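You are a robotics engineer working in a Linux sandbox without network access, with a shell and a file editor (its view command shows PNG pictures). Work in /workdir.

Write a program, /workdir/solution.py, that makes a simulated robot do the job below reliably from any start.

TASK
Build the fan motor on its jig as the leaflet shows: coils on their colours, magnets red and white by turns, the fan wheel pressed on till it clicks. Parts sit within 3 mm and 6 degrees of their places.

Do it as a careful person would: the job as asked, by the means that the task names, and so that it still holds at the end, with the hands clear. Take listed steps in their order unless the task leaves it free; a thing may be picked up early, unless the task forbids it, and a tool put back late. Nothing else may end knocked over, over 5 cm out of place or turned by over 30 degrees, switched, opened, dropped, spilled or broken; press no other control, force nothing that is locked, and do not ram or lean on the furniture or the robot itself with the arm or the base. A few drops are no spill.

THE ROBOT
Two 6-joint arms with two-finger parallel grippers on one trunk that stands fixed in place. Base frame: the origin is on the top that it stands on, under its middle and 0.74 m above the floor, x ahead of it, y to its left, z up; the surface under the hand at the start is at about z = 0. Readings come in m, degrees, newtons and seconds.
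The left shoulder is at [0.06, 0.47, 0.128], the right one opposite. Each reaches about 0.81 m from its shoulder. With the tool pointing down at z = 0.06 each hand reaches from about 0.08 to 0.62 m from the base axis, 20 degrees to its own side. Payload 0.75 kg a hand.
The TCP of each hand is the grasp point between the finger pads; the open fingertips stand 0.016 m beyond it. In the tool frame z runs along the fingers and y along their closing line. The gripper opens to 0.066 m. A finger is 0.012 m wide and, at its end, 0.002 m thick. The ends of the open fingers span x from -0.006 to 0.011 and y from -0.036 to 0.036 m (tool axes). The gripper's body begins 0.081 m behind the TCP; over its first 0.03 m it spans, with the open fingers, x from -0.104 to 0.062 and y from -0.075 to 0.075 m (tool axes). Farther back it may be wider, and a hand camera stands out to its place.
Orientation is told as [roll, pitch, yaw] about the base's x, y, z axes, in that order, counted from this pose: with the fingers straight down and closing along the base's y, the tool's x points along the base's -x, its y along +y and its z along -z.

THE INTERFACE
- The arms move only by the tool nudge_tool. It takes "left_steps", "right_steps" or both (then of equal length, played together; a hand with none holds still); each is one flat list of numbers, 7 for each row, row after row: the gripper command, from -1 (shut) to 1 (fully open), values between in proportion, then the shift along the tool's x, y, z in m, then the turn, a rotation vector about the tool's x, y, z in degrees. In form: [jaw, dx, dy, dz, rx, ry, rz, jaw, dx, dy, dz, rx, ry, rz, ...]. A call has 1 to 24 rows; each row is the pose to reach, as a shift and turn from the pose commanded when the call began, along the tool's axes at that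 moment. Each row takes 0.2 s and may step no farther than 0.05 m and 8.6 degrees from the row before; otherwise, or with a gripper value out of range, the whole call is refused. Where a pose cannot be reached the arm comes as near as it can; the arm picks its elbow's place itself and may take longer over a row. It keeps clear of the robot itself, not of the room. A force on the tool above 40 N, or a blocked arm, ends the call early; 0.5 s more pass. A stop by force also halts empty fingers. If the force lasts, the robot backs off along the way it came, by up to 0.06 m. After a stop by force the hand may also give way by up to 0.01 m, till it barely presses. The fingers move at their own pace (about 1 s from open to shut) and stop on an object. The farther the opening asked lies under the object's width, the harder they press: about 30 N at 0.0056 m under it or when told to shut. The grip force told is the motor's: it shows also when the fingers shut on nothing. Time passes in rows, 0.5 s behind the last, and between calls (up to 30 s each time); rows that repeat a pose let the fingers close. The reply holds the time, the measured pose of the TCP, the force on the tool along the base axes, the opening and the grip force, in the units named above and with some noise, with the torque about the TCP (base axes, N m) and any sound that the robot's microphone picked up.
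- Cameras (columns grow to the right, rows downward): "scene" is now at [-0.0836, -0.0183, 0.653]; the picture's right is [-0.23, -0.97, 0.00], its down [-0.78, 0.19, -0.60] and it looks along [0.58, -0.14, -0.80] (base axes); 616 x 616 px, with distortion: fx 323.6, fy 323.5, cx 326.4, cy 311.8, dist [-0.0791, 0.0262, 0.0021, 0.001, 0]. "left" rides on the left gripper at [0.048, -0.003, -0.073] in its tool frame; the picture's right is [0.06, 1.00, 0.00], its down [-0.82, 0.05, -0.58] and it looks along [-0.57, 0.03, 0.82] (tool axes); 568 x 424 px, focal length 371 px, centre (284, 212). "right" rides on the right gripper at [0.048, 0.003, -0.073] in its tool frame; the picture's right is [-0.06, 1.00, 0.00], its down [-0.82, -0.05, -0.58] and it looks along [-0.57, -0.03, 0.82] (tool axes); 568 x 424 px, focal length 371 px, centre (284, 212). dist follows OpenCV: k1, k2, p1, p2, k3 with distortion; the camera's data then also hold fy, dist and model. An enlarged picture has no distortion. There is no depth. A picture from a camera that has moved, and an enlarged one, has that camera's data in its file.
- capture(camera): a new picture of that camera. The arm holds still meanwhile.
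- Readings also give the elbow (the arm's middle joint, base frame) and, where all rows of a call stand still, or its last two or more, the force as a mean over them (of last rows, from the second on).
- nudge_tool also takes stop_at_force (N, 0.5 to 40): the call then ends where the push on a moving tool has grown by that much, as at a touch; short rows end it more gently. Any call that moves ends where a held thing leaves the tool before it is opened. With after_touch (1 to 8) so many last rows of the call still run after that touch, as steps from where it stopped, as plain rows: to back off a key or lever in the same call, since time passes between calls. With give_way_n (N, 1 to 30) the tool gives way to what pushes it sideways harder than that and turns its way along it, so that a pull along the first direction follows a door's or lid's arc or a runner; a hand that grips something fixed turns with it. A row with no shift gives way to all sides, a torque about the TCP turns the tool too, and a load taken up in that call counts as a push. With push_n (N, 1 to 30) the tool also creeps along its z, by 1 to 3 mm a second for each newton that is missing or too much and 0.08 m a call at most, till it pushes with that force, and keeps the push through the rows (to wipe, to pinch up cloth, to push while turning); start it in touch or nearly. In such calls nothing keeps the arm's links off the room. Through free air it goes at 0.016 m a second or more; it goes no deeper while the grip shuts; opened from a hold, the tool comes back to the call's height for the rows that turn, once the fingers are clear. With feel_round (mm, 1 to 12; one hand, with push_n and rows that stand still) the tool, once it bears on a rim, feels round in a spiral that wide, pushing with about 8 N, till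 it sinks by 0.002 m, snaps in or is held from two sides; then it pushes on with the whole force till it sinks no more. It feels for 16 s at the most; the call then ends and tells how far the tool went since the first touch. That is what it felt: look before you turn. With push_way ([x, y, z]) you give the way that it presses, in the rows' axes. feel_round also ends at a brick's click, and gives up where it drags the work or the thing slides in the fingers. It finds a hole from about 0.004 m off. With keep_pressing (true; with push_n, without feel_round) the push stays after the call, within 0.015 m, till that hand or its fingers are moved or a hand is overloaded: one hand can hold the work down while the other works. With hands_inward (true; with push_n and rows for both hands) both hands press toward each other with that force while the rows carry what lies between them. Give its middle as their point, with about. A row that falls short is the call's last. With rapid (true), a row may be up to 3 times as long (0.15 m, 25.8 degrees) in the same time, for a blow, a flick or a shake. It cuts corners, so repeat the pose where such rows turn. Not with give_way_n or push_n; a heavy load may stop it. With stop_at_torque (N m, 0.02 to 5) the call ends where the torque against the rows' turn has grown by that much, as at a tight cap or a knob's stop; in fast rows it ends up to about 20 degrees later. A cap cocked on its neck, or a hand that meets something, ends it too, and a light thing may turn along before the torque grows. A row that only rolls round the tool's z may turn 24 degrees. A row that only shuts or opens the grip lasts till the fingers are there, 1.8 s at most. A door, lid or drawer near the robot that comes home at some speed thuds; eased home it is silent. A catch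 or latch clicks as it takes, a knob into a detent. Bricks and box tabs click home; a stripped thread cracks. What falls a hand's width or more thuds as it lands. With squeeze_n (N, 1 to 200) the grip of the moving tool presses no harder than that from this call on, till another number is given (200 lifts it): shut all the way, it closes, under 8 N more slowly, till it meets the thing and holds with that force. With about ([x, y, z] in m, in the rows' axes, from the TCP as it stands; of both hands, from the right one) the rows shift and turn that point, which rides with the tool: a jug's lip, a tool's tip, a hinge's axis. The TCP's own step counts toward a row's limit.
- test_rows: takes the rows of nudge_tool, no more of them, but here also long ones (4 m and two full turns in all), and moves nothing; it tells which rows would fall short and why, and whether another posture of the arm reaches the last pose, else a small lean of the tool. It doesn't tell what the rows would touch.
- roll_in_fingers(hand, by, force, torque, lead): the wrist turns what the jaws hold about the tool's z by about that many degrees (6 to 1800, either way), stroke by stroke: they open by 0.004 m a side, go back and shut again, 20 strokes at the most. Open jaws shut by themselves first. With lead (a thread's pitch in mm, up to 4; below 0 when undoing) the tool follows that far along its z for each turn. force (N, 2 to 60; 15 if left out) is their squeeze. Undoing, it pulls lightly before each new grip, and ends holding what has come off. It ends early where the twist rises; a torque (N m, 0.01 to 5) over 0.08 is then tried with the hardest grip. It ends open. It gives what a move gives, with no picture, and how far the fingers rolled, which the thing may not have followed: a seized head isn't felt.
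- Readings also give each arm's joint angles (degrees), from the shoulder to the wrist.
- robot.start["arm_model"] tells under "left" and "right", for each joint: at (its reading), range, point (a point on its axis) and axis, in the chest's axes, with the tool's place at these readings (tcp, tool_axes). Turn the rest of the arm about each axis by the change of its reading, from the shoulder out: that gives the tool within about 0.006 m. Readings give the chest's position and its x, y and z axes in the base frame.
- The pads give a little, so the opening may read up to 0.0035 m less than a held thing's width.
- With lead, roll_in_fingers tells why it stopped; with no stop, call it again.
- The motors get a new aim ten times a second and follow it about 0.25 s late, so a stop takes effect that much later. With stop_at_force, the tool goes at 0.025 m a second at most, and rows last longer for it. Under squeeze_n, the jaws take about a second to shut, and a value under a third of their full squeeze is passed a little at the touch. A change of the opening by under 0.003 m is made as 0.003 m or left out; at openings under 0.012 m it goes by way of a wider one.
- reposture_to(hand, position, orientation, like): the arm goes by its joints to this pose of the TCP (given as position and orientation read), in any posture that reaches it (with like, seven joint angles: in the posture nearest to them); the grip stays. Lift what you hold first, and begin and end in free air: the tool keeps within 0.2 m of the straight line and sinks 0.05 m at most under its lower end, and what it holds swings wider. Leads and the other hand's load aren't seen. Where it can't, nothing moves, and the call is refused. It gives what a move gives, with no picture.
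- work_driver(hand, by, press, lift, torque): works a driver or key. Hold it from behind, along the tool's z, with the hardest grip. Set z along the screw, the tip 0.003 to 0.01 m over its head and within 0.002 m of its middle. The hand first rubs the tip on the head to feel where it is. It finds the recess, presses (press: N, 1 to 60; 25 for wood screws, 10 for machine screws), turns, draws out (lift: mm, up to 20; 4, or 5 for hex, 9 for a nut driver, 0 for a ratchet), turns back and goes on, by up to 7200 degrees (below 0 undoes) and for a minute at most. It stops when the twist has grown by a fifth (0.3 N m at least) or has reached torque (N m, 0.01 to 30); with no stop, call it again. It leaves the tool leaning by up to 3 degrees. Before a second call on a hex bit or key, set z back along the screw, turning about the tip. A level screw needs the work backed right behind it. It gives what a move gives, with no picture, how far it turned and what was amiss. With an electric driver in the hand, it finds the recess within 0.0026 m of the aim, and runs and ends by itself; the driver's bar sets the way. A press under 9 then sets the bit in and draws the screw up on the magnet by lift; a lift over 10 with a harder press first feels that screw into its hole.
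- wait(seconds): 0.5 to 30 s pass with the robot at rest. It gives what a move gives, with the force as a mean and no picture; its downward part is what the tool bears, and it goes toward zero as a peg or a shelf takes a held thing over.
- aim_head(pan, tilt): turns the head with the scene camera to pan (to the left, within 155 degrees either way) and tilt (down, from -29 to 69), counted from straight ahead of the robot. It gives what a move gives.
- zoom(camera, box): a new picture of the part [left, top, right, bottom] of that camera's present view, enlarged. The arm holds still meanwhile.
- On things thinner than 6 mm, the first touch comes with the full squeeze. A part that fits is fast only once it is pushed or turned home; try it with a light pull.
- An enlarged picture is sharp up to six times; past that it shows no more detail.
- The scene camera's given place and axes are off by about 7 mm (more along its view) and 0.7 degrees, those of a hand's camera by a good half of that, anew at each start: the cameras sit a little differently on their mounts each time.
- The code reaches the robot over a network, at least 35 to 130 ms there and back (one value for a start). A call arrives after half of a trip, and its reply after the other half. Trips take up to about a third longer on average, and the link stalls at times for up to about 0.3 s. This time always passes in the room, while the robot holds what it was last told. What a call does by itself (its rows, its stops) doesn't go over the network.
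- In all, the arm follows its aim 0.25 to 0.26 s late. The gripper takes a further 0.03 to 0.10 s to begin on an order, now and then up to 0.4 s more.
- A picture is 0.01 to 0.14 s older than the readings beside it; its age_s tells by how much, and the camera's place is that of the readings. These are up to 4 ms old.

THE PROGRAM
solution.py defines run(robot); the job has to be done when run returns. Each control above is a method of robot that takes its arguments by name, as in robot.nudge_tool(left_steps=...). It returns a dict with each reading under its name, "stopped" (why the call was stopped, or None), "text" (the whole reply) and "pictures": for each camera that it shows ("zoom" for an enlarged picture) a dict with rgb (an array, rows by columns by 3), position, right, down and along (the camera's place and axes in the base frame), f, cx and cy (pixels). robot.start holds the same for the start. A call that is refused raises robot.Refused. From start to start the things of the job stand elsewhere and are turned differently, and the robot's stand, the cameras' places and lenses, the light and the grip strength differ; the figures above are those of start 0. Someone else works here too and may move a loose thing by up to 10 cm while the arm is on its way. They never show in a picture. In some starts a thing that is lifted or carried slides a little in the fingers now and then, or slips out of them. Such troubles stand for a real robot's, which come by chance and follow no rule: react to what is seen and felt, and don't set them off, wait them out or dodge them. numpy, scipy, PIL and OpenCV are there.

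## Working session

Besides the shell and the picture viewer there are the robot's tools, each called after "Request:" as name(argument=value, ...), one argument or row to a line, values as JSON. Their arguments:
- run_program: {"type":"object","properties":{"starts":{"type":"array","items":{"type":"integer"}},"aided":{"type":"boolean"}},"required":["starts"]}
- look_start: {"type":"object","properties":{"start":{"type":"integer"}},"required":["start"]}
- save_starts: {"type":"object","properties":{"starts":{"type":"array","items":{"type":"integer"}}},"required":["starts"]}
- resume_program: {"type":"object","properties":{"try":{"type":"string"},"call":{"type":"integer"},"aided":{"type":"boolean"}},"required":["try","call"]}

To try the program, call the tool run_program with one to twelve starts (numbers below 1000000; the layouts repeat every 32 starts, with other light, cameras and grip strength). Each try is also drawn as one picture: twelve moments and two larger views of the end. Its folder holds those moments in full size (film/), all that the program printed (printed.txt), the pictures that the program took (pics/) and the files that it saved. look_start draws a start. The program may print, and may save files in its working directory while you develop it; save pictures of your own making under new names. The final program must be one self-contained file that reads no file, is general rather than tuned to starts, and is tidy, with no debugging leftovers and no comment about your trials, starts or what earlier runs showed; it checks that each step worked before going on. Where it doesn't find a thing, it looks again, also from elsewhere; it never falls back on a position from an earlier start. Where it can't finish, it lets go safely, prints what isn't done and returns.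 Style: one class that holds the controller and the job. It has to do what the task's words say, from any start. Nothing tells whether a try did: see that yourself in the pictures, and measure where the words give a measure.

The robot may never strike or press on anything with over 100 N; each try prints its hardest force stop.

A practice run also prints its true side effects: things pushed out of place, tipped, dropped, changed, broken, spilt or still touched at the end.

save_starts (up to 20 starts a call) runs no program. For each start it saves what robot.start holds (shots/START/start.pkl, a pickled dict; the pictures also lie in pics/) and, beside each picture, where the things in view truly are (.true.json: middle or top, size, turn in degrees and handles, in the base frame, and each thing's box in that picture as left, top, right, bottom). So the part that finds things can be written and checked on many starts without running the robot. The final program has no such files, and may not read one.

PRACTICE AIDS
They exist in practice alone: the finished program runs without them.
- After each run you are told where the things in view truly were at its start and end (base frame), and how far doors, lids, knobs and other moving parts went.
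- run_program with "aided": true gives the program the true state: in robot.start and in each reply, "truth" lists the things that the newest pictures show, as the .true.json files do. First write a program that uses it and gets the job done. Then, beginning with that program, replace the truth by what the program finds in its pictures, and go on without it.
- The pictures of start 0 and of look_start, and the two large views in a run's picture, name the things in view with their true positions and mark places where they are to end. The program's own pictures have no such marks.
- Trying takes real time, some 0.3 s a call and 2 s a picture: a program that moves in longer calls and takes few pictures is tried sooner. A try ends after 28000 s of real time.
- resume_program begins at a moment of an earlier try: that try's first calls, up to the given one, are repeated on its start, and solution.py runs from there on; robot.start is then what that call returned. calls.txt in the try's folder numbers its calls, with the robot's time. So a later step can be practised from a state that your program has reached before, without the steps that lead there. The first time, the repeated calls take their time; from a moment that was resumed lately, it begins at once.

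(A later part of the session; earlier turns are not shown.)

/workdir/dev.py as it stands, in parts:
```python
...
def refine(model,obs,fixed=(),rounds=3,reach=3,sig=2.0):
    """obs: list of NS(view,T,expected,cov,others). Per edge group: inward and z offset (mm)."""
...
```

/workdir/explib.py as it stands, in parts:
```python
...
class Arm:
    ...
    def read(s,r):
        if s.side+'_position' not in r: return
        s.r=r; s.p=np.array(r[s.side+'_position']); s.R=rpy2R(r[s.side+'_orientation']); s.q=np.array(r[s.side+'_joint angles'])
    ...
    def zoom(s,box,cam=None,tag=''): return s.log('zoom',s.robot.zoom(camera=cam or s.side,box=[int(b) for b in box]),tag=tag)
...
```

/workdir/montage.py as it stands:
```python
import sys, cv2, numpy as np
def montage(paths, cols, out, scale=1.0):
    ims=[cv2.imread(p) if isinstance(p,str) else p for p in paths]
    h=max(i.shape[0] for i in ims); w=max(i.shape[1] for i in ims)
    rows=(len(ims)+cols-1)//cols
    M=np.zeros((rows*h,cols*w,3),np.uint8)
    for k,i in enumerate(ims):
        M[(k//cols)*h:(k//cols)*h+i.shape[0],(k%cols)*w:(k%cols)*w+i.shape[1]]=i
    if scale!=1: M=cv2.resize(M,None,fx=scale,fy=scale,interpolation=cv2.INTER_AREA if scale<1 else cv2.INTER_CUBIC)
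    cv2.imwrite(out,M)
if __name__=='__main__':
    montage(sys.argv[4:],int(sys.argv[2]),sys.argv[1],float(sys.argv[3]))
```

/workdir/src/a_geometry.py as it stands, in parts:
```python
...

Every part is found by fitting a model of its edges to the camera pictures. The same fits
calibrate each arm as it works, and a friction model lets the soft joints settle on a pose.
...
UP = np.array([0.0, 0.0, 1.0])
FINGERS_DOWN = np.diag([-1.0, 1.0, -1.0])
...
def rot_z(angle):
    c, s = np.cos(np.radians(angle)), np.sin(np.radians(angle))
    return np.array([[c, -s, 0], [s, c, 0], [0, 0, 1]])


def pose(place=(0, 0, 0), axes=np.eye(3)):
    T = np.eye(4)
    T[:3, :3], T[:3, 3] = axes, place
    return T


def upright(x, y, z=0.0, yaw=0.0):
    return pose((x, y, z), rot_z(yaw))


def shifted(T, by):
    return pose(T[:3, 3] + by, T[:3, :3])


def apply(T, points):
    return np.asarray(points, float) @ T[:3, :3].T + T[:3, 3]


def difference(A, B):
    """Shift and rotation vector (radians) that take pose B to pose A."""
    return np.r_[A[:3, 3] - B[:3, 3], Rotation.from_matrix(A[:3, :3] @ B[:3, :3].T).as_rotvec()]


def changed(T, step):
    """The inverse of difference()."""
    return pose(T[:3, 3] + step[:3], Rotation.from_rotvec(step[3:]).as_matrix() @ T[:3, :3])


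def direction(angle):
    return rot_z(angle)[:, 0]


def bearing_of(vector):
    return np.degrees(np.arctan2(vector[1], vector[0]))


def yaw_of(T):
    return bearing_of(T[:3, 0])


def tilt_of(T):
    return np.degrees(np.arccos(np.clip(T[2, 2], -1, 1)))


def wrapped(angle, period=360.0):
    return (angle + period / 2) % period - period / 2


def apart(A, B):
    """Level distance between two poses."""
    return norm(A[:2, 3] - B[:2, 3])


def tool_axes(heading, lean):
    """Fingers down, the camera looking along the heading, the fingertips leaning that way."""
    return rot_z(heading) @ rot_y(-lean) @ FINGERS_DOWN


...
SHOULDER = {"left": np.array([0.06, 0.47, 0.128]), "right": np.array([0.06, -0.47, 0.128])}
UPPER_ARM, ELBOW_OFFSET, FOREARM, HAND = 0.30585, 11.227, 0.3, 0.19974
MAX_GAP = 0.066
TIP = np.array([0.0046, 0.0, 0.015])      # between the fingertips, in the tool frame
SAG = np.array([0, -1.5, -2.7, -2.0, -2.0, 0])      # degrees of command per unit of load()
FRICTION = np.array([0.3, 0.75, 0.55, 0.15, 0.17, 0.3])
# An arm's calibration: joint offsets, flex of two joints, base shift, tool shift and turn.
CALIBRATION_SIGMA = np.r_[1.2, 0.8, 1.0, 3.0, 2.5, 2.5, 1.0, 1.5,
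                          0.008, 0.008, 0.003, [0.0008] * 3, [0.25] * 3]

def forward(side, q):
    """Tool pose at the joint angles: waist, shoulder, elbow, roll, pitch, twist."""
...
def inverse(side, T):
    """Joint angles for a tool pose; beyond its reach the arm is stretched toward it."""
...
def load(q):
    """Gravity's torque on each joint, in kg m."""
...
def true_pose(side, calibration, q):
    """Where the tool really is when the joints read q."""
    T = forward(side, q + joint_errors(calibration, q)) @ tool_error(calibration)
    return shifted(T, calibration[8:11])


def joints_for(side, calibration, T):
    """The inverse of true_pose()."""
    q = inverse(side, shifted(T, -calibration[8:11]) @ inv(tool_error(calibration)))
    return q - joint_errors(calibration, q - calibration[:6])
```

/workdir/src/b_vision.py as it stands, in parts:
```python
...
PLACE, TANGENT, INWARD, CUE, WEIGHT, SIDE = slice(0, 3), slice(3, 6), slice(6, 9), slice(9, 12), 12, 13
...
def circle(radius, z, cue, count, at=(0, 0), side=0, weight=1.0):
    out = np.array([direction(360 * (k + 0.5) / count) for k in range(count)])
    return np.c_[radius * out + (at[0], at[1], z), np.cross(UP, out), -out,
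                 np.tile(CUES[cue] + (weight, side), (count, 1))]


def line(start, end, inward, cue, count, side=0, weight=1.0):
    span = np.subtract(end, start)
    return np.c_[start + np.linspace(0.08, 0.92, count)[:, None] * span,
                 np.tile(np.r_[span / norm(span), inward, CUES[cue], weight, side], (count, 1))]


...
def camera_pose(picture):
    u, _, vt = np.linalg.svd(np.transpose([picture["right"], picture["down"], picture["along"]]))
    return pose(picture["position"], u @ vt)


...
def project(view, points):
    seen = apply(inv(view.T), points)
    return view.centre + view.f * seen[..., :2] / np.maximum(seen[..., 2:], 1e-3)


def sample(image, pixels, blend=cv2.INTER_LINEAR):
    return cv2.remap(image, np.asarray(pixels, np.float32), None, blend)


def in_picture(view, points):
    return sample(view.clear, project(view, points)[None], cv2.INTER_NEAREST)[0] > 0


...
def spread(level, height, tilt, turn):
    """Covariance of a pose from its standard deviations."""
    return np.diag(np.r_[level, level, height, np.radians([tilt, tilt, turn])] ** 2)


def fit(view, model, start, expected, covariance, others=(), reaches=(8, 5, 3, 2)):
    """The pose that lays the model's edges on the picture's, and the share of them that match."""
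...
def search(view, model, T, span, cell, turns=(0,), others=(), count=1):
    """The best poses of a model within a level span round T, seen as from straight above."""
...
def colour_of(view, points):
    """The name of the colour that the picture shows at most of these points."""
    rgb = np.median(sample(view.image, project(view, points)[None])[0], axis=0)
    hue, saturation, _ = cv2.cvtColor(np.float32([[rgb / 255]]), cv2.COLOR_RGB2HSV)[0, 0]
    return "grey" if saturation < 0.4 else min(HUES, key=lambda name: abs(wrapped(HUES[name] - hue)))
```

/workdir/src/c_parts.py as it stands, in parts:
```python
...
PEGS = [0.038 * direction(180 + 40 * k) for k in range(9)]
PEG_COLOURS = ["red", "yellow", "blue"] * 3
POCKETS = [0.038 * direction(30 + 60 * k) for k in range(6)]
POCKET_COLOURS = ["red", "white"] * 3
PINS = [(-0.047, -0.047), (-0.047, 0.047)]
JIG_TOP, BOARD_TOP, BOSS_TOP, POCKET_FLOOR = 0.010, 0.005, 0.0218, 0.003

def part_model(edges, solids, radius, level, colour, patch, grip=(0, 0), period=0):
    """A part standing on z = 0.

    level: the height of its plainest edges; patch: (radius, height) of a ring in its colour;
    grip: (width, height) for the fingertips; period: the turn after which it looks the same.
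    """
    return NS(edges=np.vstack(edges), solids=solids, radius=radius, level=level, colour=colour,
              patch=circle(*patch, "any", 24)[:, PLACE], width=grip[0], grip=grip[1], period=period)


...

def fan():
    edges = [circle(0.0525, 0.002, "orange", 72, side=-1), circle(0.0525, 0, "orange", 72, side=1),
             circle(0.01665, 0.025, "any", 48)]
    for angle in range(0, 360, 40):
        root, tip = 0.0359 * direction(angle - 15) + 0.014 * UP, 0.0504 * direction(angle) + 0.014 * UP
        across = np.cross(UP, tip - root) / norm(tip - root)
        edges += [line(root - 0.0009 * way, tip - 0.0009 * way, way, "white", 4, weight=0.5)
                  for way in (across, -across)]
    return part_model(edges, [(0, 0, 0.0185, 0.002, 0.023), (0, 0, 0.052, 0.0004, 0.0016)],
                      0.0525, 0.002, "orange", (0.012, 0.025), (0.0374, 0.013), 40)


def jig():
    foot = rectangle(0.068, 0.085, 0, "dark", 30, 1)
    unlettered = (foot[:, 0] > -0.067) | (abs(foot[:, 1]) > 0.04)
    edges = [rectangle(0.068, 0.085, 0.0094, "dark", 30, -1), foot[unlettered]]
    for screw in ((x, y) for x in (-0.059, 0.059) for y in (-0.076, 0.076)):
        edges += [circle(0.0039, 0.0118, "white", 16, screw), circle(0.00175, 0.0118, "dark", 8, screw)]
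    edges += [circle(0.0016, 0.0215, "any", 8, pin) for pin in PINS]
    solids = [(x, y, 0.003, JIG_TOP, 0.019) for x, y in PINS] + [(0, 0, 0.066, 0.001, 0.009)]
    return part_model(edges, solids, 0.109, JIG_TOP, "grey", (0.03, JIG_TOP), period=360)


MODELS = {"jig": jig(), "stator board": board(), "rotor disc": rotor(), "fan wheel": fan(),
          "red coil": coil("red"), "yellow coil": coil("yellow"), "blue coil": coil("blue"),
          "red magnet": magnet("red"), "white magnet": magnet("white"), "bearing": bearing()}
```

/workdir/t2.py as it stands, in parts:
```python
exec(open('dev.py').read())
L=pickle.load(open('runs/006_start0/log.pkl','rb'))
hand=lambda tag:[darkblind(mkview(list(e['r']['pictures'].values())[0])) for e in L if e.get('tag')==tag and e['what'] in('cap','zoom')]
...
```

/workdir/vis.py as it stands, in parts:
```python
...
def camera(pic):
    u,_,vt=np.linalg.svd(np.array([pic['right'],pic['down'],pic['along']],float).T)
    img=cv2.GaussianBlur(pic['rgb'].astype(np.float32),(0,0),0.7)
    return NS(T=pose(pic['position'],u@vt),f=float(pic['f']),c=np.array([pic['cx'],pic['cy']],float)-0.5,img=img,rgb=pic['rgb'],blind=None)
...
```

View /workdir/tmp/m.png

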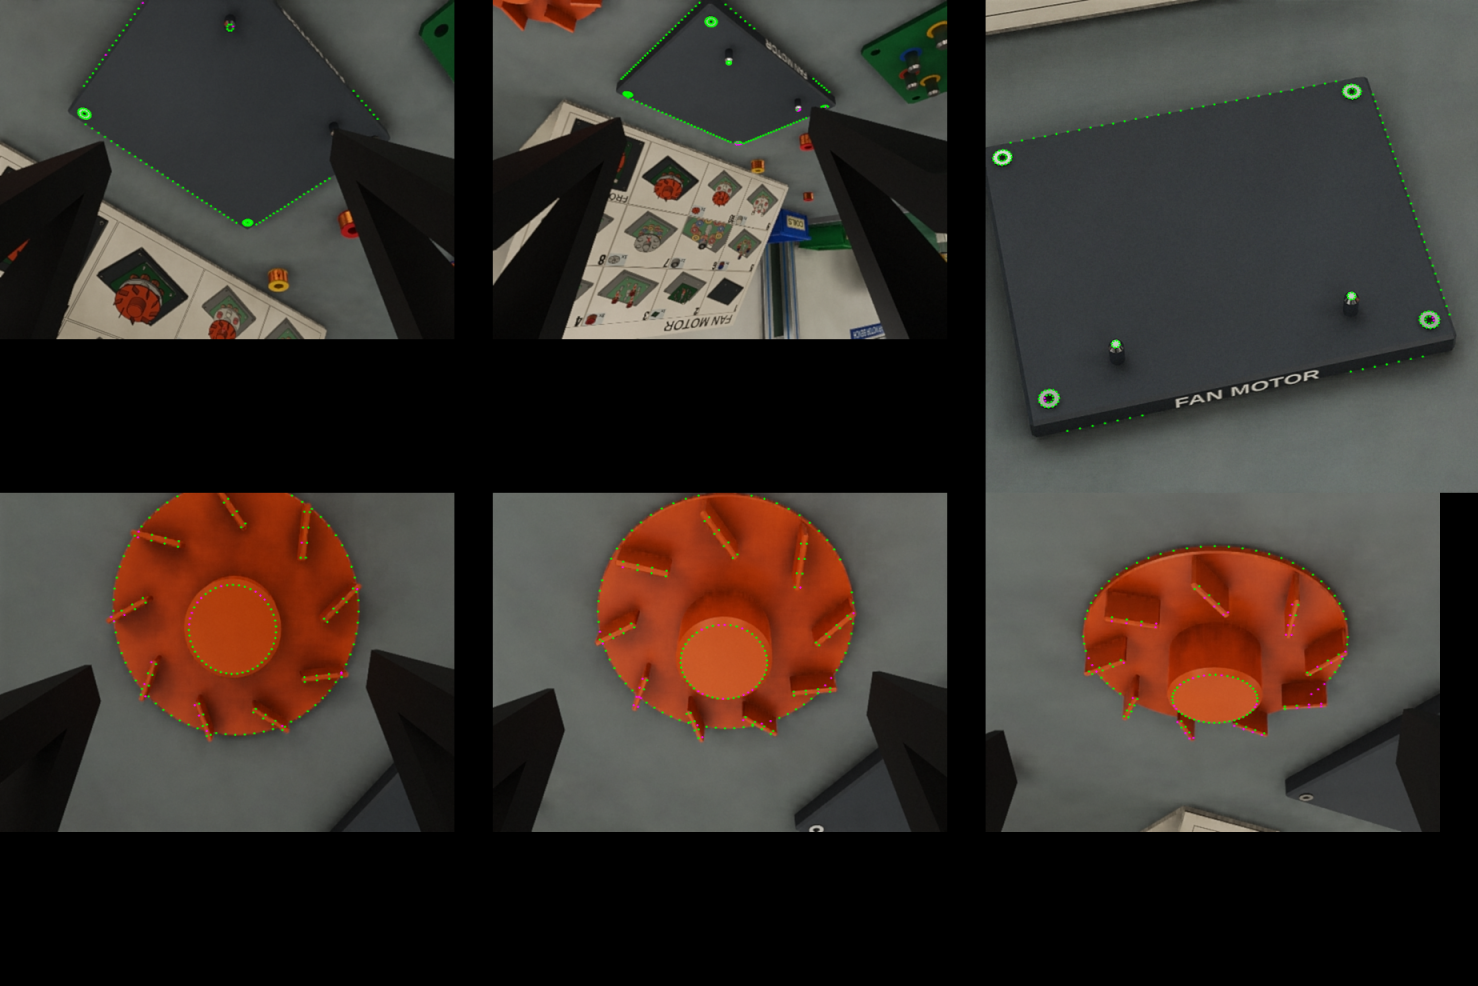

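```bash
cd /workdir && python3 - <<'EOF'
import cv2,numpy as np
im=cv2.imread('runs/003_start0/pics/008_zoom.png')
c=im[270:460,340:590]; c=cv2.resize(c,None,fx=3,fy=3,interpolation=cv2.INTER_CUBIC); c=np.clip(c*1.8,0,255).astype(np.uint8)
cv2.imwrite('tmp/m.png',c)
EOF
```

```text
(no output)
```

View /workdir/tmp/m.png

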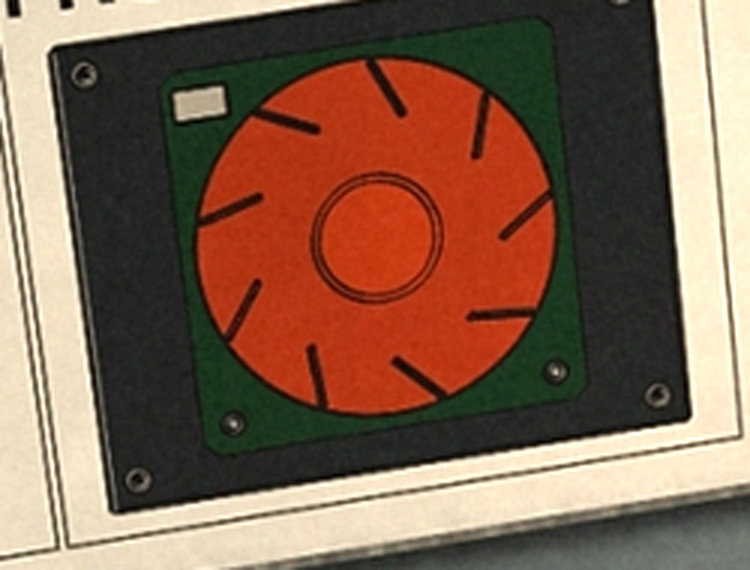

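```bash
cd /workdir
python3 - <<'EOF'
s=open('src/c_parts.py').read()
a=s.index('def fan():'); b=s.index('def jig():')
s=s[:a]+'''def fan():
    edges = [circle(0.052, 0.0021, "orange", 72, side=-1), circle(0.052, 0.001, "orange", 72, side=1),
             circle(0.0165, 0.025, "any", 48)]
    for angle in range(-5, 355, 40):
        root, tip = 0.0356 * direction(angle - 15) + 0.0145 * UP, 0.05 * direction(angle) + 0.0145 * UP
        across = np.cross(UP, tip - root) / norm(tip - root)
        edges += [line(root - 0.001 * way, tip - 0.001 * way, way, "white", 4, weight=0.5)
                  for way in (across, -across)]
    return part_model(edges, [(0, 0, 0.0183, 0.002, 0.023), (0, 0, 0.0515, 0.0013, 0.0018)],
                      0.052, 0.002, "orange", (0.012, 0.025), (0.037, 0.013), 40)


'''+s[b:]
s=s.replace('''    solids = [(x, y, 0.003, JIG_TOP, 0.019) for x, y in PINS] + [(0, 0, 0.066, 0.001, 0.009)]
''','''    solids = [(x, y, 0.003, JIG_TOP, 0.019) for x, y in PINS] + [(0, 0, 0.066, 0.001, 0.009)]
    solids += [(x, y, 0.028, 0.001, 0.009) for x in (-0.039, 0.039) for y in (-0.056, 0.056)]
''')
s=s.replace('''    return NS(edges=np.vstack(edges), solids=solids, radius=radius, level=level, colour=colour,
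              patch=circle(*patch, "any", 24)[:, PLACE], width=grip[0], grip=grip[1], period=period)''','''    edges = np.vstack(edges)
    return NS(edges=edges, solids=solids, radius=radius, height=edges[:, 2].max(), level=level,
              colour=colour, patch=circle(*patch, "any", 24)[:, PLACE], width=grip[0], grip=grip[1],
              period=period, small=radius < 0.02)''')
s=s.replace('JIG_TOP, BOARD_TOP, BOSS_TOP, POCKET_FLOOR = 0.010, 0.005, 0.0218, 0.003','JIG_TOP, BOARD_TOP, BOSS_TOP = 0.010, 0.005, 0.0218')
s+='''
# The leaflet's steps: the part, what it goes on, its seat there, and how deep it slides in.
STEPS = [NS(kind="stator board", base="jig", seat=upright(0, 0, JIG_TOP), depth=0.0115)]
STEPS += [NS(kind=f"{colour} coil", base="stator board", seat=pose(peg + BOARD_TOP * UP), depth=0.0154)
          for colour in ("red", "yellow", "blue") for peg, ring in zip(PEGS, PEG_COLOURS) if ring == colour]
STEPS += [NS(kind="bearing", base="stator board", seat=upright(0, 0, BOSS_TOP), depth=0.0127),
          NS(kind="rotor disc", base="stator board", seat=upright(0, 0, 0.023), depth=0.0115)]
STEPS += [NS(kind=f"{colour} magnet", base="rotor disc", seat=pose(pocket + 0.003 * UP), depth=0.004)
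          for colour in ("red", "white") for pocket, wanted in zip(POCKETS, POCKET_COLOURS) if wanted == colour]
STEPS += [NS(kind="fan wheel", base="rotor disc", seat=upright(0, 0, 0.018), depth=0.009)]


# ---------------------------------------------------------------- the hand

# Cuts through a finger, in the tool frame: z, least and greatest x, inner and outer face.
FINGER = np.array([(0.0170, -0.0002, 0.0095, 0.0000, 0.0019), (-0.0120, -0.0108, 0.0155, 0.0029, 0.0142),
                   (-0.0300, -0.0174, 0.0192, 0.0047, 0.0218), (-0.0600, -0.0290, 0.0255, 0.0078, 0.0345)])
BODY = np.array([(x, sign * y, z) for x, y in ((-0.104, 0), (-0.104, 0.03), (-0.04, 0.075), (0.03, 0.075),
                                               (0.062, 0.03), (0.062, 0))
                 for sign in (-1, 1) for z in (-0.081, -0.14)])
# The robot's own parts, as upright cylinders: x, y, radius, top.
ROBOT = np.array([(0, 0, 0.06, 0.02), (0, 0, 0.035, 1.0)] + [
    (x, y, radius, top) for x, y, _ in SHOULDER.values()
    for radius, top in ((0.105, 0.012), (0.068, 0.09), (0.05, 0.3))])


def finger_points(gap, sign, heights):
    """Points round one finger at these places along the tool's z."""
    points = []
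    for z in heights:
        least, greatest, inner, outer = (np.interp(-z, -FINGER[:, 0], FINGER[:, k]) for k in range(1, 5))
        points += [(x, sign * (gap / 2 + y), z) for x in np.linspace(least, greatest, 4) for y in (inner, outer)]
    return np.array(points)


def hand_points(gap):
    heights = (0.017, 0.013, 0.009, 0.004, -0.002, -0.012, -0.03, -0.06)
    return np.vstack([BODY, finger_points(gap, -1, heights), finger_points(gap, 1, heights)])


def fingers(gap):
    """The fingers' outline as the hand camera sees it."""
    edges = []
    for sign in (-1, 1):
        near, far, back, outer, flank = np.array(
            [(0.00946, 0.00004, 0.01728), (-0.00017, -0.00017, 0.01679), (-0.0174, 0.00471, -0.03),
             (0.00946, 0.00189, 0.01728), (0.01549, 0.01419, -0.012)]) * (1, sign, 1) + (0, sign * gap / 2, 0)
        edges += [line(near, far, (0, sign, 0), "dark", 12), line(far, back, (0, sign, 0), "dark", 20),
                  line(outer, flank, (-1, 0, 0), "dark", 20)]
    return NS(edges=np.vstack(edges), solids=[], radius=0.05, level=0.017, colour=None, small=False)


def clearance(points, cylinders):
    """The least distance from the points to upright cylinders (x, y, radius, top)."""
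    beside = norm(points[:, None, :2] - cylinders[:, :2], axis=2) - cylinders[:, 2]
    return np.maximum(beside, points[:, 2:] - cylinders[:, 3]).min()


def grip_pose(model, T, heading, lean):
    """The tool pose that has the fingertips at the part's grip."""
    axes = tool_axes(heading, lean)
    return pose(apply(T, model.grip * UP) - axes @ TIP, axes)
'''
open('src/c_parts.py','w').write(s)
s=open('src/b_vision.py').read()
s+='''

def lock(view, model, expected, covariance, span, others=(), turns=(0,)):
    """The best fit near an expected pose, tried from several heights and tilts."""
    distance = norm(view.T[:3, 3] - expected[:3, 3])
    cell = max(2 * distance / view.f, model.radius / 50)
    draws = np.random.default_rng(0).multivariate_normal(np.zeros(6), covariance, 8)
    draws[0], draws[:, :2] = 0, 0
    best = NS(T=expected, score=0.0, count=0.0, rank=-1.0)
    for draw in draws:
        for hit in search(view, model, changed(expected, draw), span, cell, turns, others, 2 if model.small else 1):
            result = fit(view, model, hit.T, expected, covariance, others,
                         (6, 4, 3, 2) if model.small else (14, 10, 7, 5, 3, 2))
            result.rank = result.score - 3 * apart(result.T, expected)
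            if model.small and colour_of(view, apply(result.T, model.patch)) != model.colour:
                continue
            best = max(best, result, key=lambda candidate: candidate.rank)
        if best.score > 0.75:
            break
    return best
'''
s=s.replace('''    rgb = np.median(sample(view.image, project(view, points)[None])[0], axis=0)
''','''    shown = in_picture(view, points)
    if not shown.any():
        return None
    rgb = np.median(sample(view.image, project(view, points[shown])[None])[0], axis=0)
''')
open('src/b_vision.py','w').write(s)
EOF
cat > src/d_motion.py <<'EOF'


class FanMotorBuilder:
    """The controller of both arms and the job that they do."""

    def __init__(self, robot):
        self.robot = robot
        self.arms = [NS(side=side, calibration=np.zeros(17), covariance=np.diag(CALIBRATION_SIGMA ** 2),
                        bias=np.zeros(6), opening=MAX_GAP, held=None, parked=False) for side in SHOULDER]
        self.loose = []     # the parts on the bench
        self.built = []     # the jig and the parts on it
        self.take_readings(robot.start)
        for arm in self.arms:
            arm.command = forward(arm.side, arm.q)
            arm.given_mount = inv(arm.command) @ camera_pose(robot.start["pictures"][arm.side])
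            arm.mount = arm.given_mount

    # ------------------------------------------------------------ moving

    def take_readings(self, reply):
        for arm in self.arms:
            turn = Rotation.from_euler("xyz", reply[f"{arm.side}_orientation"], degrees=True)
            arm.q = inverse(arm.side, pose(reply[f"{arm.side}_position"], turn.as_matrix() @ FINGERS_DOWN))
            arm.gap = reply[f"{arm.side}_finger_gap"]
            arm.joints = reply[f"{arm.side}_joint angles"]
        return reply

    @staticmethod
    def tool(arm):
        return true_pose(arm.side, arm.calibration, arm.q)

    def reposture(self, arm, command):
        """Goes to a pose given outright, after which the commanded pose is known again."""
        angles = Rotation.from_matrix(command[:3, :3] @ FINGERS_DOWN).as_euler("xyz", degrees=True)
        self.take_readings(self.robot.reposture_to(hand=arm.side, position=command[:3, 3].tolist(),
                                                   orientation=angles.tolist(), like=list(arm.joints)))
        arm.command = command

    def send(self, arm, commands, **options):
        """Plays commanded poses as rows, split up where they step too far."""
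        poses, last = [], arm.command
        for command in commands:
            step = difference(command, last)
            count = int(max(norm(step[:3]) / 0.048, np.degrees(norm(step[3:])) / 8.3)) + 1
            poses += [changed(last, step * (k + 1) / count) for k in range(count)]
            last = command
        for first in range(0, len(poses), 24):
            rows = []
            for command in poses[first:first + 24]:
                step = difference(inv(arm.command) @ command, np.eye(4))
                rows += [2 * arm.opening / MAX_GAP - 1, *step[:3].tolist(), *np.degrees(step[3:]).tolist()]
            reply = self.take_readings(self.robot.nudge_tool(**{f"{arm.side}_steps": rows}, **options))
            arm.command, arm.parked = command, False
            if reply["stopped"]:
                arm.command = forward(arm.side, arm.q + SAG * load(arm.q))
                raise RuntimeError(f"the {arm.side} arm was stopped: {reply['stopped']}")
        if arm.held and arm.gap < arm.held.model.width - 0.007:
            raise RuntimeError(f"the {arm.held.kind} slipped out of the {arm.side} hand")
        return reply

    def follow(self, arm, path, free=True):
        """Leads the tool through true poses, commanding ahead by each joint's sag and friction."""
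        commands, last, start = [], arm.q, arm.q
        for T in path:
            q = joints_for(arm.side, arm.calibration, T)
            way = np.clip((q - last) / DEAD_ZONE, -1, 1)
            aim = q + SAG * load(q) + arm.bias + FRICTION * way
            commands.append(forward(arm.side, aim))
            last = q
        self.send(arm, commands)
        if free:
            lag = aim - arm.q - SAG * load(arm.q) - arm.bias
            slid = (abs(way) == 1) & ((arm.q - start) * way > DEAD_ZONE)
            surprise = np.where(slid, lag - FRICTION * way, lag - lag.clip(-FRICTION, FRICTION))
            arm.bias += 0.2 * surprise.clip(-0.6, 0.6)

    def move(self, arm, goal, pace=0.025, free=True):
        """A straight move, by at most pace metres a row."""
        start = self.tool(arm)
        step = difference(goal, start)
        count = int(max(norm(step[:3]) / pace, np.degrees(norm(step[3:])) / 6)) + 1
        self.follow(arm, [changed(start, step * (k + 1) / count) for k in range(count)], free)

    def miss(self, arm, goal):
        """How far the fingertips are from where the goal has them."""
        return apply(self.tool(arm), TIP) - apply(goal, TIP)

    def settle(self, arm, goal, level, height, pace=0.015):
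        """Moves to the goal and corrects till the level and the height are within tolerance."""
        for attempt in range(10):
            miss, ease = self.miss(arm, goal), 1 + 0.08 * attempt
            if norm(miss[:2]) < level * ease and abs(miss[2]) < height * ease:
                return
            self.move(arm, goal, pace)
        if norm(self.miss(arm, goal)) > 0.006:
            raise RuntimeError(f"the {arm.side} hand does not get to its place")

    def safe_height(self, arm):
        """The height at which the fingertips, and what they hold, pass over everything."""
        tops = [thing.T[2, 3] + thing.model.height for thing in self.built]
        return max(tops + [0.035]) + 0.02 + (arm.held.model.grip if arm.held else 0)

    def rise(self, arm, height):
        T = self.tool(arm)
        short = height - apply(T, TIP)[2]
        if short > 0.004:
            self.move(arm, shifted(T, short * UP), 0.015)

    def travel(self, arm, goal):
        """Rises, leads the wrist straight across but not close by the shoulder, and comes down."""
        for other in self.arms:
            if other is not arm:
                self.park(other)
        safe, shoulder = self.safe_height(arm), SHOULDER[arm.side][:2]
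        if apart(self.tool(arm), goal) < 0.03 and norm(difference(goal, self.tool(arm))[3:]) < 0.2:
            return self.move(arm, goal)
        self.rise(arm, safe)
        ends = []
        for T in (self.tool(arm), goal):
            wrist, heading = (T[:3, 3] - HAND * T[:3, 2])[:2] - shoulder, bearing_of(np.cross(T[:3, 1], UP))
            lean = Rotation.from_matrix(rot_z(-heading) @ T[:3, :3] @ FINGERS_DOWN).as_rotvec()
            ends.append(np.r_[wrist, max(apply(T, TIP)[2], safe), wrapped(heading - bearing_of(wrist)), lean])
        nearest = min(norm(ends[0][:2]), norm(ends[1][:2]), 0.3)
        change = ends[1] - ends[0]
        turn = abs(change[3] + wrapped(bearing_of(ends[1]) - bearing_of(ends[0])))
        count = int(max(norm(change[:3]) / 0.03, turn / 6, np.degrees(norm(change[4:])) / 5)) + 1
        path = []
        for k in range(count):
            state = ends[0] + change * (k + 1) / count
            wrist = state[:2] * max(1, nearest / norm(state[:2]))
            axes = rot_z(bearing_of(wrist) + state[3]) @ Rotation.from_rotvec(state[4:]).as_matrix() @ FINGERS_DOWN
            path.append(pose(np.r_[shoulder + wrist + HAND * axes[:2, 2], state[2] - (axes @ TIP)[2]], axes))
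        self.follow(arm, path)
        if self.miss(arm, goal)[2] > 0.004:
            self.move(arm, goal)

    @staticmethod
    def rest_pose(arm):
        return pose((0.33, SHOULDER[arm.side][1], 0.24), tool_axes(0, 0))

    def park(self, arm):
        if not arm.parked:
            self.rise(arm, 0.12)
            self.reposture(arm, self.rest_pose(arm))
            arm.parked = True

    def open_to(self, arm, opening):
        """Sets the fingers while the arm keeps its command; 0 grips."""
        arm.opening = float(min(opening, MAX_GAP))
        self.send(arm, [arm.command])
EOF
cat > src/e_look.py <<'EOF'

    # ------------------------------------------------------------ looking

    def look(self, arm):
        """A picture from the hand's camera, placed by the arm's calibration, the fingers masked."""
        view = view_of(self.robot.capture(camera=arm.side)["pictures"][arm.side])
        arm.q = inverse(arm.side, view.T @ inv(arm.given_mount))
        view.T = arm.mount
        for sign in (-1, 1):
            outline = project(view, finger_points(arm.gap, sign, FINGER[:, 0])).round().astype(np.int32)
            cv2.fillConvexPoly(view.clear, cv2.convexHull(outline), 0)
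        view.clear = cv2.erode(view.clear, np.ones((9, 9)))
        view.T = self.tool(arm) @ arm.mount
        return view

    def calibrate_camera(self, arm):
        """Finds where the camera truly sits on the hand, from the fingers' outline."""
        sign = np.sign(SHOULDER[arm.side][1])
        for heading in (-50, -90, -20):
            self.travel(arm, pose((0.25, sign * 0.33, 0.17), tool_axes(sign * heading, -20)))
            found = NS(T=np.eye(4), covariance=spread(0.004, 0.004, 0.4, 0.4))
            for gap, span in ((0.026, 0.012), (0.06, 0.002)):
                self.open_to(arm, gap)
                view = view_of(self.robot.capture(camera=arm.side)["pictures"][arm.side])
                view.T = arm.given_mount
                found = lock(view, fingers(arm.gap), found.T, found.covariance + spread(3e-4, 3e-4, 0, 0), span)
                if found.score < 0.6:
                    break
            else:
                arm.mount = inv(found.T) @ arm.given_mount
                return
        print(f"The {arm.side} camera does not find its fingers; its given place is used.")

    def around(self, arm, thing):
        """What may hide a thing from this arm's camera."""
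        others = [other for other in self.built + self.loose if other is not thing and apart(other.T, thing.T) < 0.15]
        if arm.held and arm.held is not thing:
            others.append(NS(model=arm.held.model, T=self.tool(arm) @ arm.in_hand))
        return others

    def locate(self, arm, view, thing, slack, span, turns=(0,)):
        """Finds a thing, and shares its offset between its own place and the arm's calibration.

        slack is the covariance of the thing's pose. This is one step of a Kalman filter.
        """
        tool, steps = self.tool(arm), np.diag(CALIBRATION_SIGMA * 1e-3)
        lever = np.transpose([difference(tool @ inv(true_pose(arm.side, arm.calibration + step, arm.q)) @ thing.T,
                                         thing.T) / step.sum() for step in steps])
        covariance = arm.covariance + np.diag(0.03 * CALIBRATION_SIGMA) ** 2
        noise = spread(2e-4, 5e-4, 1.5, 1) if thing.model.small else spread(1e-4, 2e-4, 0.15, 0.1)
        total = lever @ covariance @ lever.T + slack + noise
        span += 2.5 * np.sqrt(np.diag(lever @ covariance @ lever.T)[:2].max())
        found = lock(view, thing.model, thing.T, total, span, self.around(arm, thing), turns)
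        if found.score < 0.5 or found.count < 25:
            return False
        offset = np.linalg.solve(total, difference(found.T, thing.T))
        gain = covariance @ lever.T @ inv(total)
        arm.calibration = arm.calibration + covariance @ lever.T @ offset
        arm.covariance = covariance - gain @ (total - found.covariance) @ gain.T
        thing.T = changed(thing.T, slack @ offset)
        view.T = self.tool(arm) @ arm.mount
        return True

    def locate_loose(self, arm, part, roughly):
        slack = spread(0.012, 2e-4, 0.1, 4) if roughly else spread(0.001, 2e-4, 0.1, 1)
        turns = (-6, -3, 0, 3, 6) if roughly and part.model.period else (0,)
        return self.locate(arm, self.look(arm), part, slack, 0.03 if roughly else 0.004, turns)

    def locate_built(self, arm, view, thing):
        slack = {"jig": spread(0, 0, 0, 0), "stator board": spread(2e-4, 1e-4, 0.05, 0.2),
                 "rotor disc": spread(3e-4, 3e-4, 0.3, 6)}[thing.kind]
        turns = range(-12, 13, 3) if thing.kind == "rotor disc" else (0,)
        before = thing.T
        if not self.locate(arm, view, thing, slack, 0.004, turns):
            return False
        for other in self.built:
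            if other.base is thing:
                other.T = thing.T @ inv(before) @ other.T
        return True

    def locate_held(self, arm, view):
        """Measures how the held part lies in the fingers."""
        tool, model = self.tool(arm), arm.held.model
        found = lock(view, model, tool @ arm.in_hand, spread(0.002, 0.002, 3, 3), 0.004)
        if found.score < 0.4:
            return False
        arm.in_hand = inv(tool) @ found.T
        return True

    def bench_views(self):
        """Enlarged pictures of the whole bench from the head, with the arms out of the way."""
        for arm in self.arms:
            self.park(arm)
        self.robot.aim_head(pan=0, tilt=62)
        whole = view_of(self.robot.capture(camera="scene")["pictures"]["scene"])
        size = np.array(whole.clear.shape[::-1])
        for x in (0.14, 0.44):
            for y in (-0.45, -0.15, 0.15, 0.45):
                half = 0.23 * whole.f / apply(inv(whole.T), (x, y, 0))[2]
                middle = project(whole, (x, y, 0)).clip(half, size - half)
                box = np.r_[middle - half, middle + half].tolist()
                yield view_of(self.robot.zoom(camera="scene", box=box)["pictures"]["zoom"]), upright(x, y)

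    def survey(self):
        """Finds the jig and every part that is still loose."""
        wanted = ["jig"] + [step.kind for step in STEPS]
        wanted = wanted[len(self.built):]
        found = []
        for view, middle in self.bench_views():
            for kind in set(wanted):
                model = MODELS[kind]
                turns = np.arange(0, model.period or 1, 8 if model.period == 360 else 5)
                hits = search(view, model, middle, 0.2, 0.001 if model.small else 0.0025,
                              (-4, 0, 4) if kind == "jig" else turns, count=8 if model.small else 1)
                for hit in (hit for hit in hits if hit.score > 0.25):
                    result = fit(view, model, hit.T, hit.T, spread(0.005, 0.004, 1, 5), reaches=(6, 4, 3, 2))
                    if result.score > 0.55 and colour_of(view, apply(result.T, model.patch)) == model.colour:
                        found.append(NS(kind=kind, model=model, base=None, T=upright(*hit.T[:2, 3], 0, yaw_of(result.T)),
                                        merit=result.score + hit.score))
        self.loose = []
        for thing in sorted(found, key=lambda thing: (thing.model.small, -thing.merit)):
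            taken = any(apart(thing.T, other.T) < 0.75 * (thing.model.radius + other.model.radius)
                        for other in self.built + self.loose)
            if thing.kind in wanted and not taken:
                wanted.remove(thing.kind)
                (self.built if thing.kind == "jig" else self.loose).append(thing)
        return wanted
EOF
cat > src/f_plan.py <<'EOF'

    # ------------------------------------------------------------ planning

    def obstacles(self, part):
        """Everything on the bench but the part, as upright cylinders (x, y, radius, top)."""
        cylinders = [(*other.T[:2, 3], other.model.radius + 0.003, other.model.height * (1 if other.model.small else 0.6))
                     for other in self.loose if other is not part]
        for thing in self.built + self.loose:
            if thing is not part:
                cylinders += [(*apply(thing.T, (x, y, 0))[:2], radius + 0.0005, thing.T[2, 3] + top + 0.001)
                              for x, y, radius, _, top in thing.model.solids]
        return np.array(cylinders)

    def strain(self, arm, T):
        """What a tool pose costs the arm: much near the end of its reach and its joints' limits."""
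        q = joints_for(arm.side, arm.calibration, T)
        if not (36 < q[2] < 170 and -80 < q[1] < 66 and abs(q[3]) < 75 and 15 < q[4] < 118 and abs(q[5]) < 160):
            return np.inf
        return (max(0, 62 - q[2]) / 15) ** 2 + (q[3] / 45) ** 2 + (q[5] / 120) ** 2

    def crowding(self, arm, T, points, obstacles, wall):
        """What a tool pose costs in nearness to the things, the robot and the leaflet behind."""
        points = apply(T, points)
        to_things = clearance(points, obstacles)
        to_robot = clearance(points - arm.calibration[8:11], ROBOT)
        to_wall = wall - (points[:, 0] - 0.6 * points[:, 2]).max()
        return ((max(0, 0.004 - to_things) / 0.0012) ** 2 + (max(0, 0.02 - to_robot) / 0.008) ** 2
                + (max(0, 0.01 - to_wall) / 0.01) ** 2)

    def grips(self, arm, part, T, headings, lean, opening, lifts=(0,)):
        """For each heading, the cost of holding the part at T, and the lift that makes it least."""
        points, obstacles = hand_points(part.model.width + opening), self.obstacles(part)
        wall = max(self.built[0].T[0, 3] + 0.13, T[0, 3] + part.model.radius + 0.02)
        result = np.tile([np.inf, 0], (len(headings), 1))
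        for row, heading in zip(result, headings):
            tool = grip_pose(part.model, T, heading, lean)
            strain = max(self.strain(arm, tool), self.strain(arm, shifted(tool, (0.085 - tool[2, 3]) * UP)))
            if strain < np.inf:
                row[:] = min((strain + lift / 0.005 + self.crowding(arm, shifted(tool, lift * UP), points, obstacles, wall),
                              lift) for lift in lifts)
        return result.T

    def plan(self, part, goal, depth, arms):
        """The arm, lean and headings that take a part to its goal with the least cost."""
        headings = np.arange(-180, 180, 10)
        turn = wrapped(yaw_of(goal) - yaw_of(part.T)) if part.model.period else 0
        fits = (headings[:, None] - headings) % (part.model.period or 10) == 0
        lifts = np.arange(0, max(depth - 0.004, 0.001), 0.003)
        best = NS(cost=np.inf)
        for arm in arms:
            for lean in (0, 8, -10, 15, -20, 21, 27, 33):
                if (lean / 18) ** 2 > best.cost:
                    break
                pick, _ = self.grips(arm, part, part.T, headings, lean, PICK_ROOM)
                place, lift = self.grips(arm, part, goal, headings + turn, lean, RELEASE_ROOM, lifts)
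                costs = np.where(fits, pick[:, None] + place + (lean / 18) ** 2, np.inf)
                i, j = np.unravel_index(costs.argmin(), costs.shape)
                if costs[i, j] < best.cost:
                    best = NS(cost=costs[i, j], arm=arm, part=part, lean=lean, pick=headings[i],
                              place=headings[j] + turn, lift=lift[j])
        return best
EOF
cat > src/g_job.py <<'EOF'

    # ------------------------------------------------------------ handling

    def viewpoint(self, arm, tool, back):
        """A pose drawn back from a tool pose, from which the camera sees that place well."""
        T = tool @ pose((0.28 * back, 0, -back))
        return shifted(T, max(0, self.safe_height(arm) - apply(T, TIP)[2]) * UP)

    def pick(self, plan):
        """Grips the part after two close looks and lifts it."""
        arm, part, model = plan.arm, plan.part, plan.part.model
        arm.opening = model.width + PICK_ROOM

        def grip():
            return grip_pose(model, part.T, plan.pick, plan.lean)

        self.travel(arm, self.viewpoint(arm, grip(), 0.06 if model.small else 0.09))
        if not self.locate_loose(arm, part, roughly=True):
            raise RuntimeError(f"the {part.kind} is not where it was seen")
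        self.move(arm, shifted(grip(), (model.height - model.grip + 0.01) * UP))
        if not self.locate_loose(arm, part, roughly=False):
            raise RuntimeError(f"the {part.kind} is no longer in its place")
        self.settle(arm, grip(), 0.001, 0.0012, pace=0.01)
        self.open_to(arm, 0)
        if abs(arm.gap - model.width) > 0.005:
            raise RuntimeError(f"the fingers missed the {part.kind}")
        self.loose.remove(part)
        arm.held, arm.in_hand = part, inv(self.tool(arm)) @ part.T
        self.rise(arm, part.T[2, 3] + model.grip + 0.03)
        self.locate_held(arm, self.look(arm))

    def put(self, plan, step, base):
        """Lines the held part up over its seat, lowers it in and lets go."""
        arm, part = plan.arm, plan.part
        yaw = yaw_of(part.T) + plan.place - plan.pick

        def goal(height):
            seat = base.T @ step.seat
            turn = wrapped(yaw - yaw_of(seat))
            turn -= wrapped(turn, part.model.period) if part.model.period else 0
            return seat @ upright(0, 0, height, turn) @ inv(arm.in_hand)

        self.travel(arm, goal(step.depth + 0.02))
        for height in (0.006, 0.003):
            view = self.look(arm)
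            self.locate_built(arm, view, base)
            self.locate_held(arm, view)
            self.settle(arm, goal(step.depth + height), 0.0006, 0.0015)
        for attempt in range(4):
            self.move(arm, goal(plan.lift - 0.001 * (1 + attempt)), pace=0.004, free=False)
            if self.miss(arm, goal(plan.lift))[2] < 0.0015:
                break
        part.T, arm.held = self.tool(arm) @ arm.in_hand, None
        self.open_to(arm, arm.gap + RELEASE_ROOM + 0.001)
        tool = self.tool(arm)
        self.move(arm, shifted(tool, (part.model.height - part.model.grip + 0.012) * UP), pace=0.008)
        arm.opening = MAX_GAP
        self.move(arm, self.viewpoint(arm, tool, 0.05))

    def seated(self, arm, part, step, base):
        """Looks whether the part sits in its seat, and notes where it is."""
        view = self.look(arm)
        seat = base.T @ step.seat
        part.T = seat @ upright(0, 0, 0, yaw_of(inv(seat) @ part.T))
        self.built.append(part)
        part.base = base
        self.locate_built(arm, view, base)
        found = lock(view, part.model, part.T, spread(0.002, 0.004, 3, 3), 0.004, self.around(arm, part))
        off = inv(base.T @ step.seat) @ found.T
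        if not part.model.small:
            part.T = found.T
        return found.score > 0.45 and norm(off[:3, 3]) < 0.0025 and tilt_of(off) < 5

    # ------------------------------------------------------------ the job

    def study(self, arm, thing, heading, lean, back=0.08):
        """Looks at a part of the build with the empty hand, which calibrates the arm there."""
        axes = tool_axes(heading, lean)
        arm.opening = MAX_GAP
        self.travel(arm, self.viewpoint(arm, pose(apply(thing.T, thing.model.height * UP) - axes @ TIP, axes), back))
        return self.locate_built(arm, self.look(arm), thing)

    def prepare(self):
        self.survey()
        jig = self.built[0]
        for arm in self.arms:
            self.calibrate_camera(arm)
            outward = bearing_of(jig.T[:3, 3] - SHOULDER[arm.side])
            for turn, lean, back in ((0, 10, 0.14), (60, 0, 0.1), (-60, 0, 0.1)):
                reachable = norm(jig.T[:2, 3] - SHOULDER[arm.side][:2]) < 0.55
                self.study(arm, jig, outward + turn * (1 if reachable else 0.4), lean if reachable else 22, back)

    def do_step(self, step):
        base = next(thing for thing in self.built if thing.kind == step.base)
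        plans = [self.plan(part, base.T @ step.seat, step.depth, self.arms)
                 for part in self.loose if part.kind == step.kind]
        plan = min(plans, key=lambda plan: plan.cost)
        if not plan.part.model.small:
            self.study(plan.arm, base, plan.place, plan.lean, 0.04)
        self.pick(plan)
        self.put(plan, step, base)
        self.seated(plan.arm, plan.part, step, base)

    def build(self):
        self.prepare()
        for step in STEPS:
            self.do_step(step)
        for arm in self.arms:
            self.park(arm)


def run(robot):
    FanMotorBuilder(robot).build()
EOF
python3 - <<'EOF'
s=open('/workdir/src/a_geometry.py').read()
s=s.replace('''FRICTION = np.array([0.3, 0.75, 0.55, 0.15, 0.17, 0.3])
''','''FRICTION = np.array([0.27, 0.72, 0.45, 0.05, 0.05, 0.25])       # degrees of command that it takes up
DEAD_ZONE = np.array([0.04, 0.08, 0.1, 0.05, 0.05, 0.1])
PICK_ROOM, RELEASE_ROOM = 0.012, 0.005      # by how much the fingers stand wider than the part
''').replace("0.008, 0.008, 0.003, [0.0008]","0.012, 0.012, 0.003, [0.0008]").replace("TIP = np.array([0.0046, 0.0, 0.015])","TIP = np.array([0.0042, 0.0, 0.016])")
open('/workdir/src/a_geometry.py','w').write(s)
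EOF
cat > tail.py <<'EOF'


# ================= development only
import pickle as _pk, time as _time, traceback as _tb
_LOG=[]; _B=FanMotorBuilder; _t0=_time.time(); _N=[0]
def _f(x,k=1e3,n=1): return '['+' '.join('%.*f'%(n,v*k) for v in np.ravel(x))+']'
def _say(*a): print('#%d'%_N[0],*a)
class _Robot:
    def __init__(s,r): s._r=r; s.start=r.start; s.Refused=r.Refused
    def __getattr__(s,name):
        def call(**k):
            r=getattr(s._r,name)(**k); _N[0]+=1
            extra=[l for l in r['text'].split('\n') if not l.startswith(('clock','left','right','chest','head'))] if name not in('capture','zoom') else []
            if extra or r.get('stopped'): _say('  TEXT',name,r.get('stopped'),extra)
            if 'truth' in r: s.truth=r['truth']
            s.last=r if 'left_force' in r else getattr(s,'last',None)
            return r
        return call
_view_of=view_of
def view_of(p):
    v=_view_of(p); v.rgb=np.asarray(p['rgb']); v.call=_N[0]; return v
_lock=lock; _JPG={}
def lock(view,model,expected,covariance,span,others=(),turns=(0,)):
    r=_lock(view,model,expected,covariance,span,others,turns)
    name=lambda m:next((k for k,v in MODELS.items() if v is m),'fingers')
    if view.call not in _JPG: _JPG[view.call]=cv2.imencode('.png',view.rgb)[1]
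    _LOG.append(dict(call=view.call,kind=name(model),VT=view.T.copy(),f=view.f,centre=view.centre,clear=np.packbits(view.clear),expected=expected,cov=covariance,span=span,turns=turns,T=r.T,score=r.score,
                     others=[(name(o.model),o.T) for o in others],who=_WHO[0],model=model if name(model)=='fingers' else None))
    d=difference(r.T,expected); _say('   lock',_WHO[0],name(model),'s%.2f n%d'%(r.score,r.count),_f(d[:3]),_f(d[3:],57.3))
    return r
_WHO=['']
def _wrap(name,after=None,before=None):
    f=getattr(_B,name)
    def g(s,*a,**k):
        if before: before(s,*a,**k)
        old=_WHO[0]; _WHO[0]=name if name!='locate' else old; n=_N[0]
        try: r=f(s,*a,**k)
        finally: _WHO[0]=old
        if after: after(s,r,_N[0]-n,*a,**k)
        return r
    setattr(_B,name,g)
for _n in('locate_loose','locate_built','locate_held','calibrate_camera'): _wrap(_n)
_wrap('survey',lambda s,r,n,*a,**k:_say('survey missing',r,[(t.kind,_f(t.T[:2,3],n=0),int(yaw_of(t.T))) for t in s.built[:1]+s.loose]))
_wrap('settle',lambda s,r,n,arm,goal,*a,**k:_say('   settle',n,_f(s.miss(arm,goal))))
_wrap('move',lambda s,r,n,arm,goal,*a,**k:k.get('free',True) or _say('   lower',_f(s.miss(arm,goal)),'F',s.robot.last[arm.side+'_force']))
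_wrap('open_to',lambda s,r,n,arm,o:_say('   gap %.1f -> %.1f'%(o*1e3,arm.gap*1e3)))
_wrap('pick',before=lambda s,p:_say('PICK',p.part.kind,p.arm.side,_f(p.part.T[:3,3],n=0),'cost %.1f lean %d pick %d place %d lift %.0f t=%d'%(p.cost,p.lean,p.pick,p.place,p.lift*1e3,_time.time()-_t0)))
_wrap('seated',lambda s,r,n,arm,part,*a:_say('SEATED' if r else 'NOT SEATED',part.kind))
def run(robot):
    b=_B(_Robot(robot))
    try: b.build()
    except Exception: print(_tb.format_exc()[-900:])
    finally:
        _pk.dump((_LOG,_JPG),open('log.pkl','wb'))
        for a in b.arms: print(a.side,'cal',_f(a.calibration[:8],1),_f(a.calibration[8:14]),'bias',_f(a.bias,1,2))
        print('t=%d'%(_time.time()-_t0),'built',len(b.built))
EOF
cat > build.sh <<'EOF'
#!/bin/bash
# ./build.sh [dev [extra.py]]
cd /workdir; cat src/[a-y]_*.py > solution.py
if [ "$1" = dev ]; then cat tail.py $2 >> solution.py; fi
python3 -m py_compile solution.py && wc -l solution.py
EOF
chmod +x build.sh; echo 'STEPS[:]=STEPS[:4]' > x.py; ./build.sh dev x.py
cat >> dev.py <<'EOF'
def loadlog(run):
    d=glob.glob(f'/workdir/runs/{run}*')[0]; L,J=pickle.load(open(d+'/log.pkl','rb')); out=[]
    for e in L:
        rgb=cv2.imdecode(J[e['call']],1); v=NS(rgb=rgb,image=None,T=e['VT'],f=e['f'],centre=e['centre'],clear=np.unpackbits(e['clear'])[:rgb.shape[0]*rgb.shape[1]].reshape(rgb.shape[:2]))
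        out.append(NS(**{**e,'view':v,'model':e['model'] or MODELS[e['kind']],'others':[NS(model=MODELS[k],T=T) for k,T in e['others']]}))
    return out
def ready(e):
    if e.view.image is None: e.view.image=cv2.GaussianBlur(e.view.rgb.astype(np.float32),(0,0),.7)
    return e
def show(L,calls,cols=3,scale=.75,out='/workdir/tmp/m.png'):
    ims=[]
    for c in calls:
        im=None
        for e in L:
            if e.call==c: im=draw(ready(e).view,e.model,e.T,e.others,img=im); v=e.view
        if im is None: continue
        cv2.drawContours(im,cv2.findContours(v.clear,cv2.RETR_LIST,cv2.CHAIN_APPROX_SIMPLE)[0],-1,(255,200,0),1)
        cv2.putText(im,str(c),(5,415),0,.7,(255,255,255),2); ims.append(im)
    if os.path.exists(out): os.remove(out)
    montage(ims,cols,out,scale)
EOF
cat > show.py <<'EOF'
exec(open('/workdir/dev.py').read())
show(loadlog(sys.argv[1]),[int(x) for x in sys.argv[2:]])
EOF
```

```text
1020 solution.py
```

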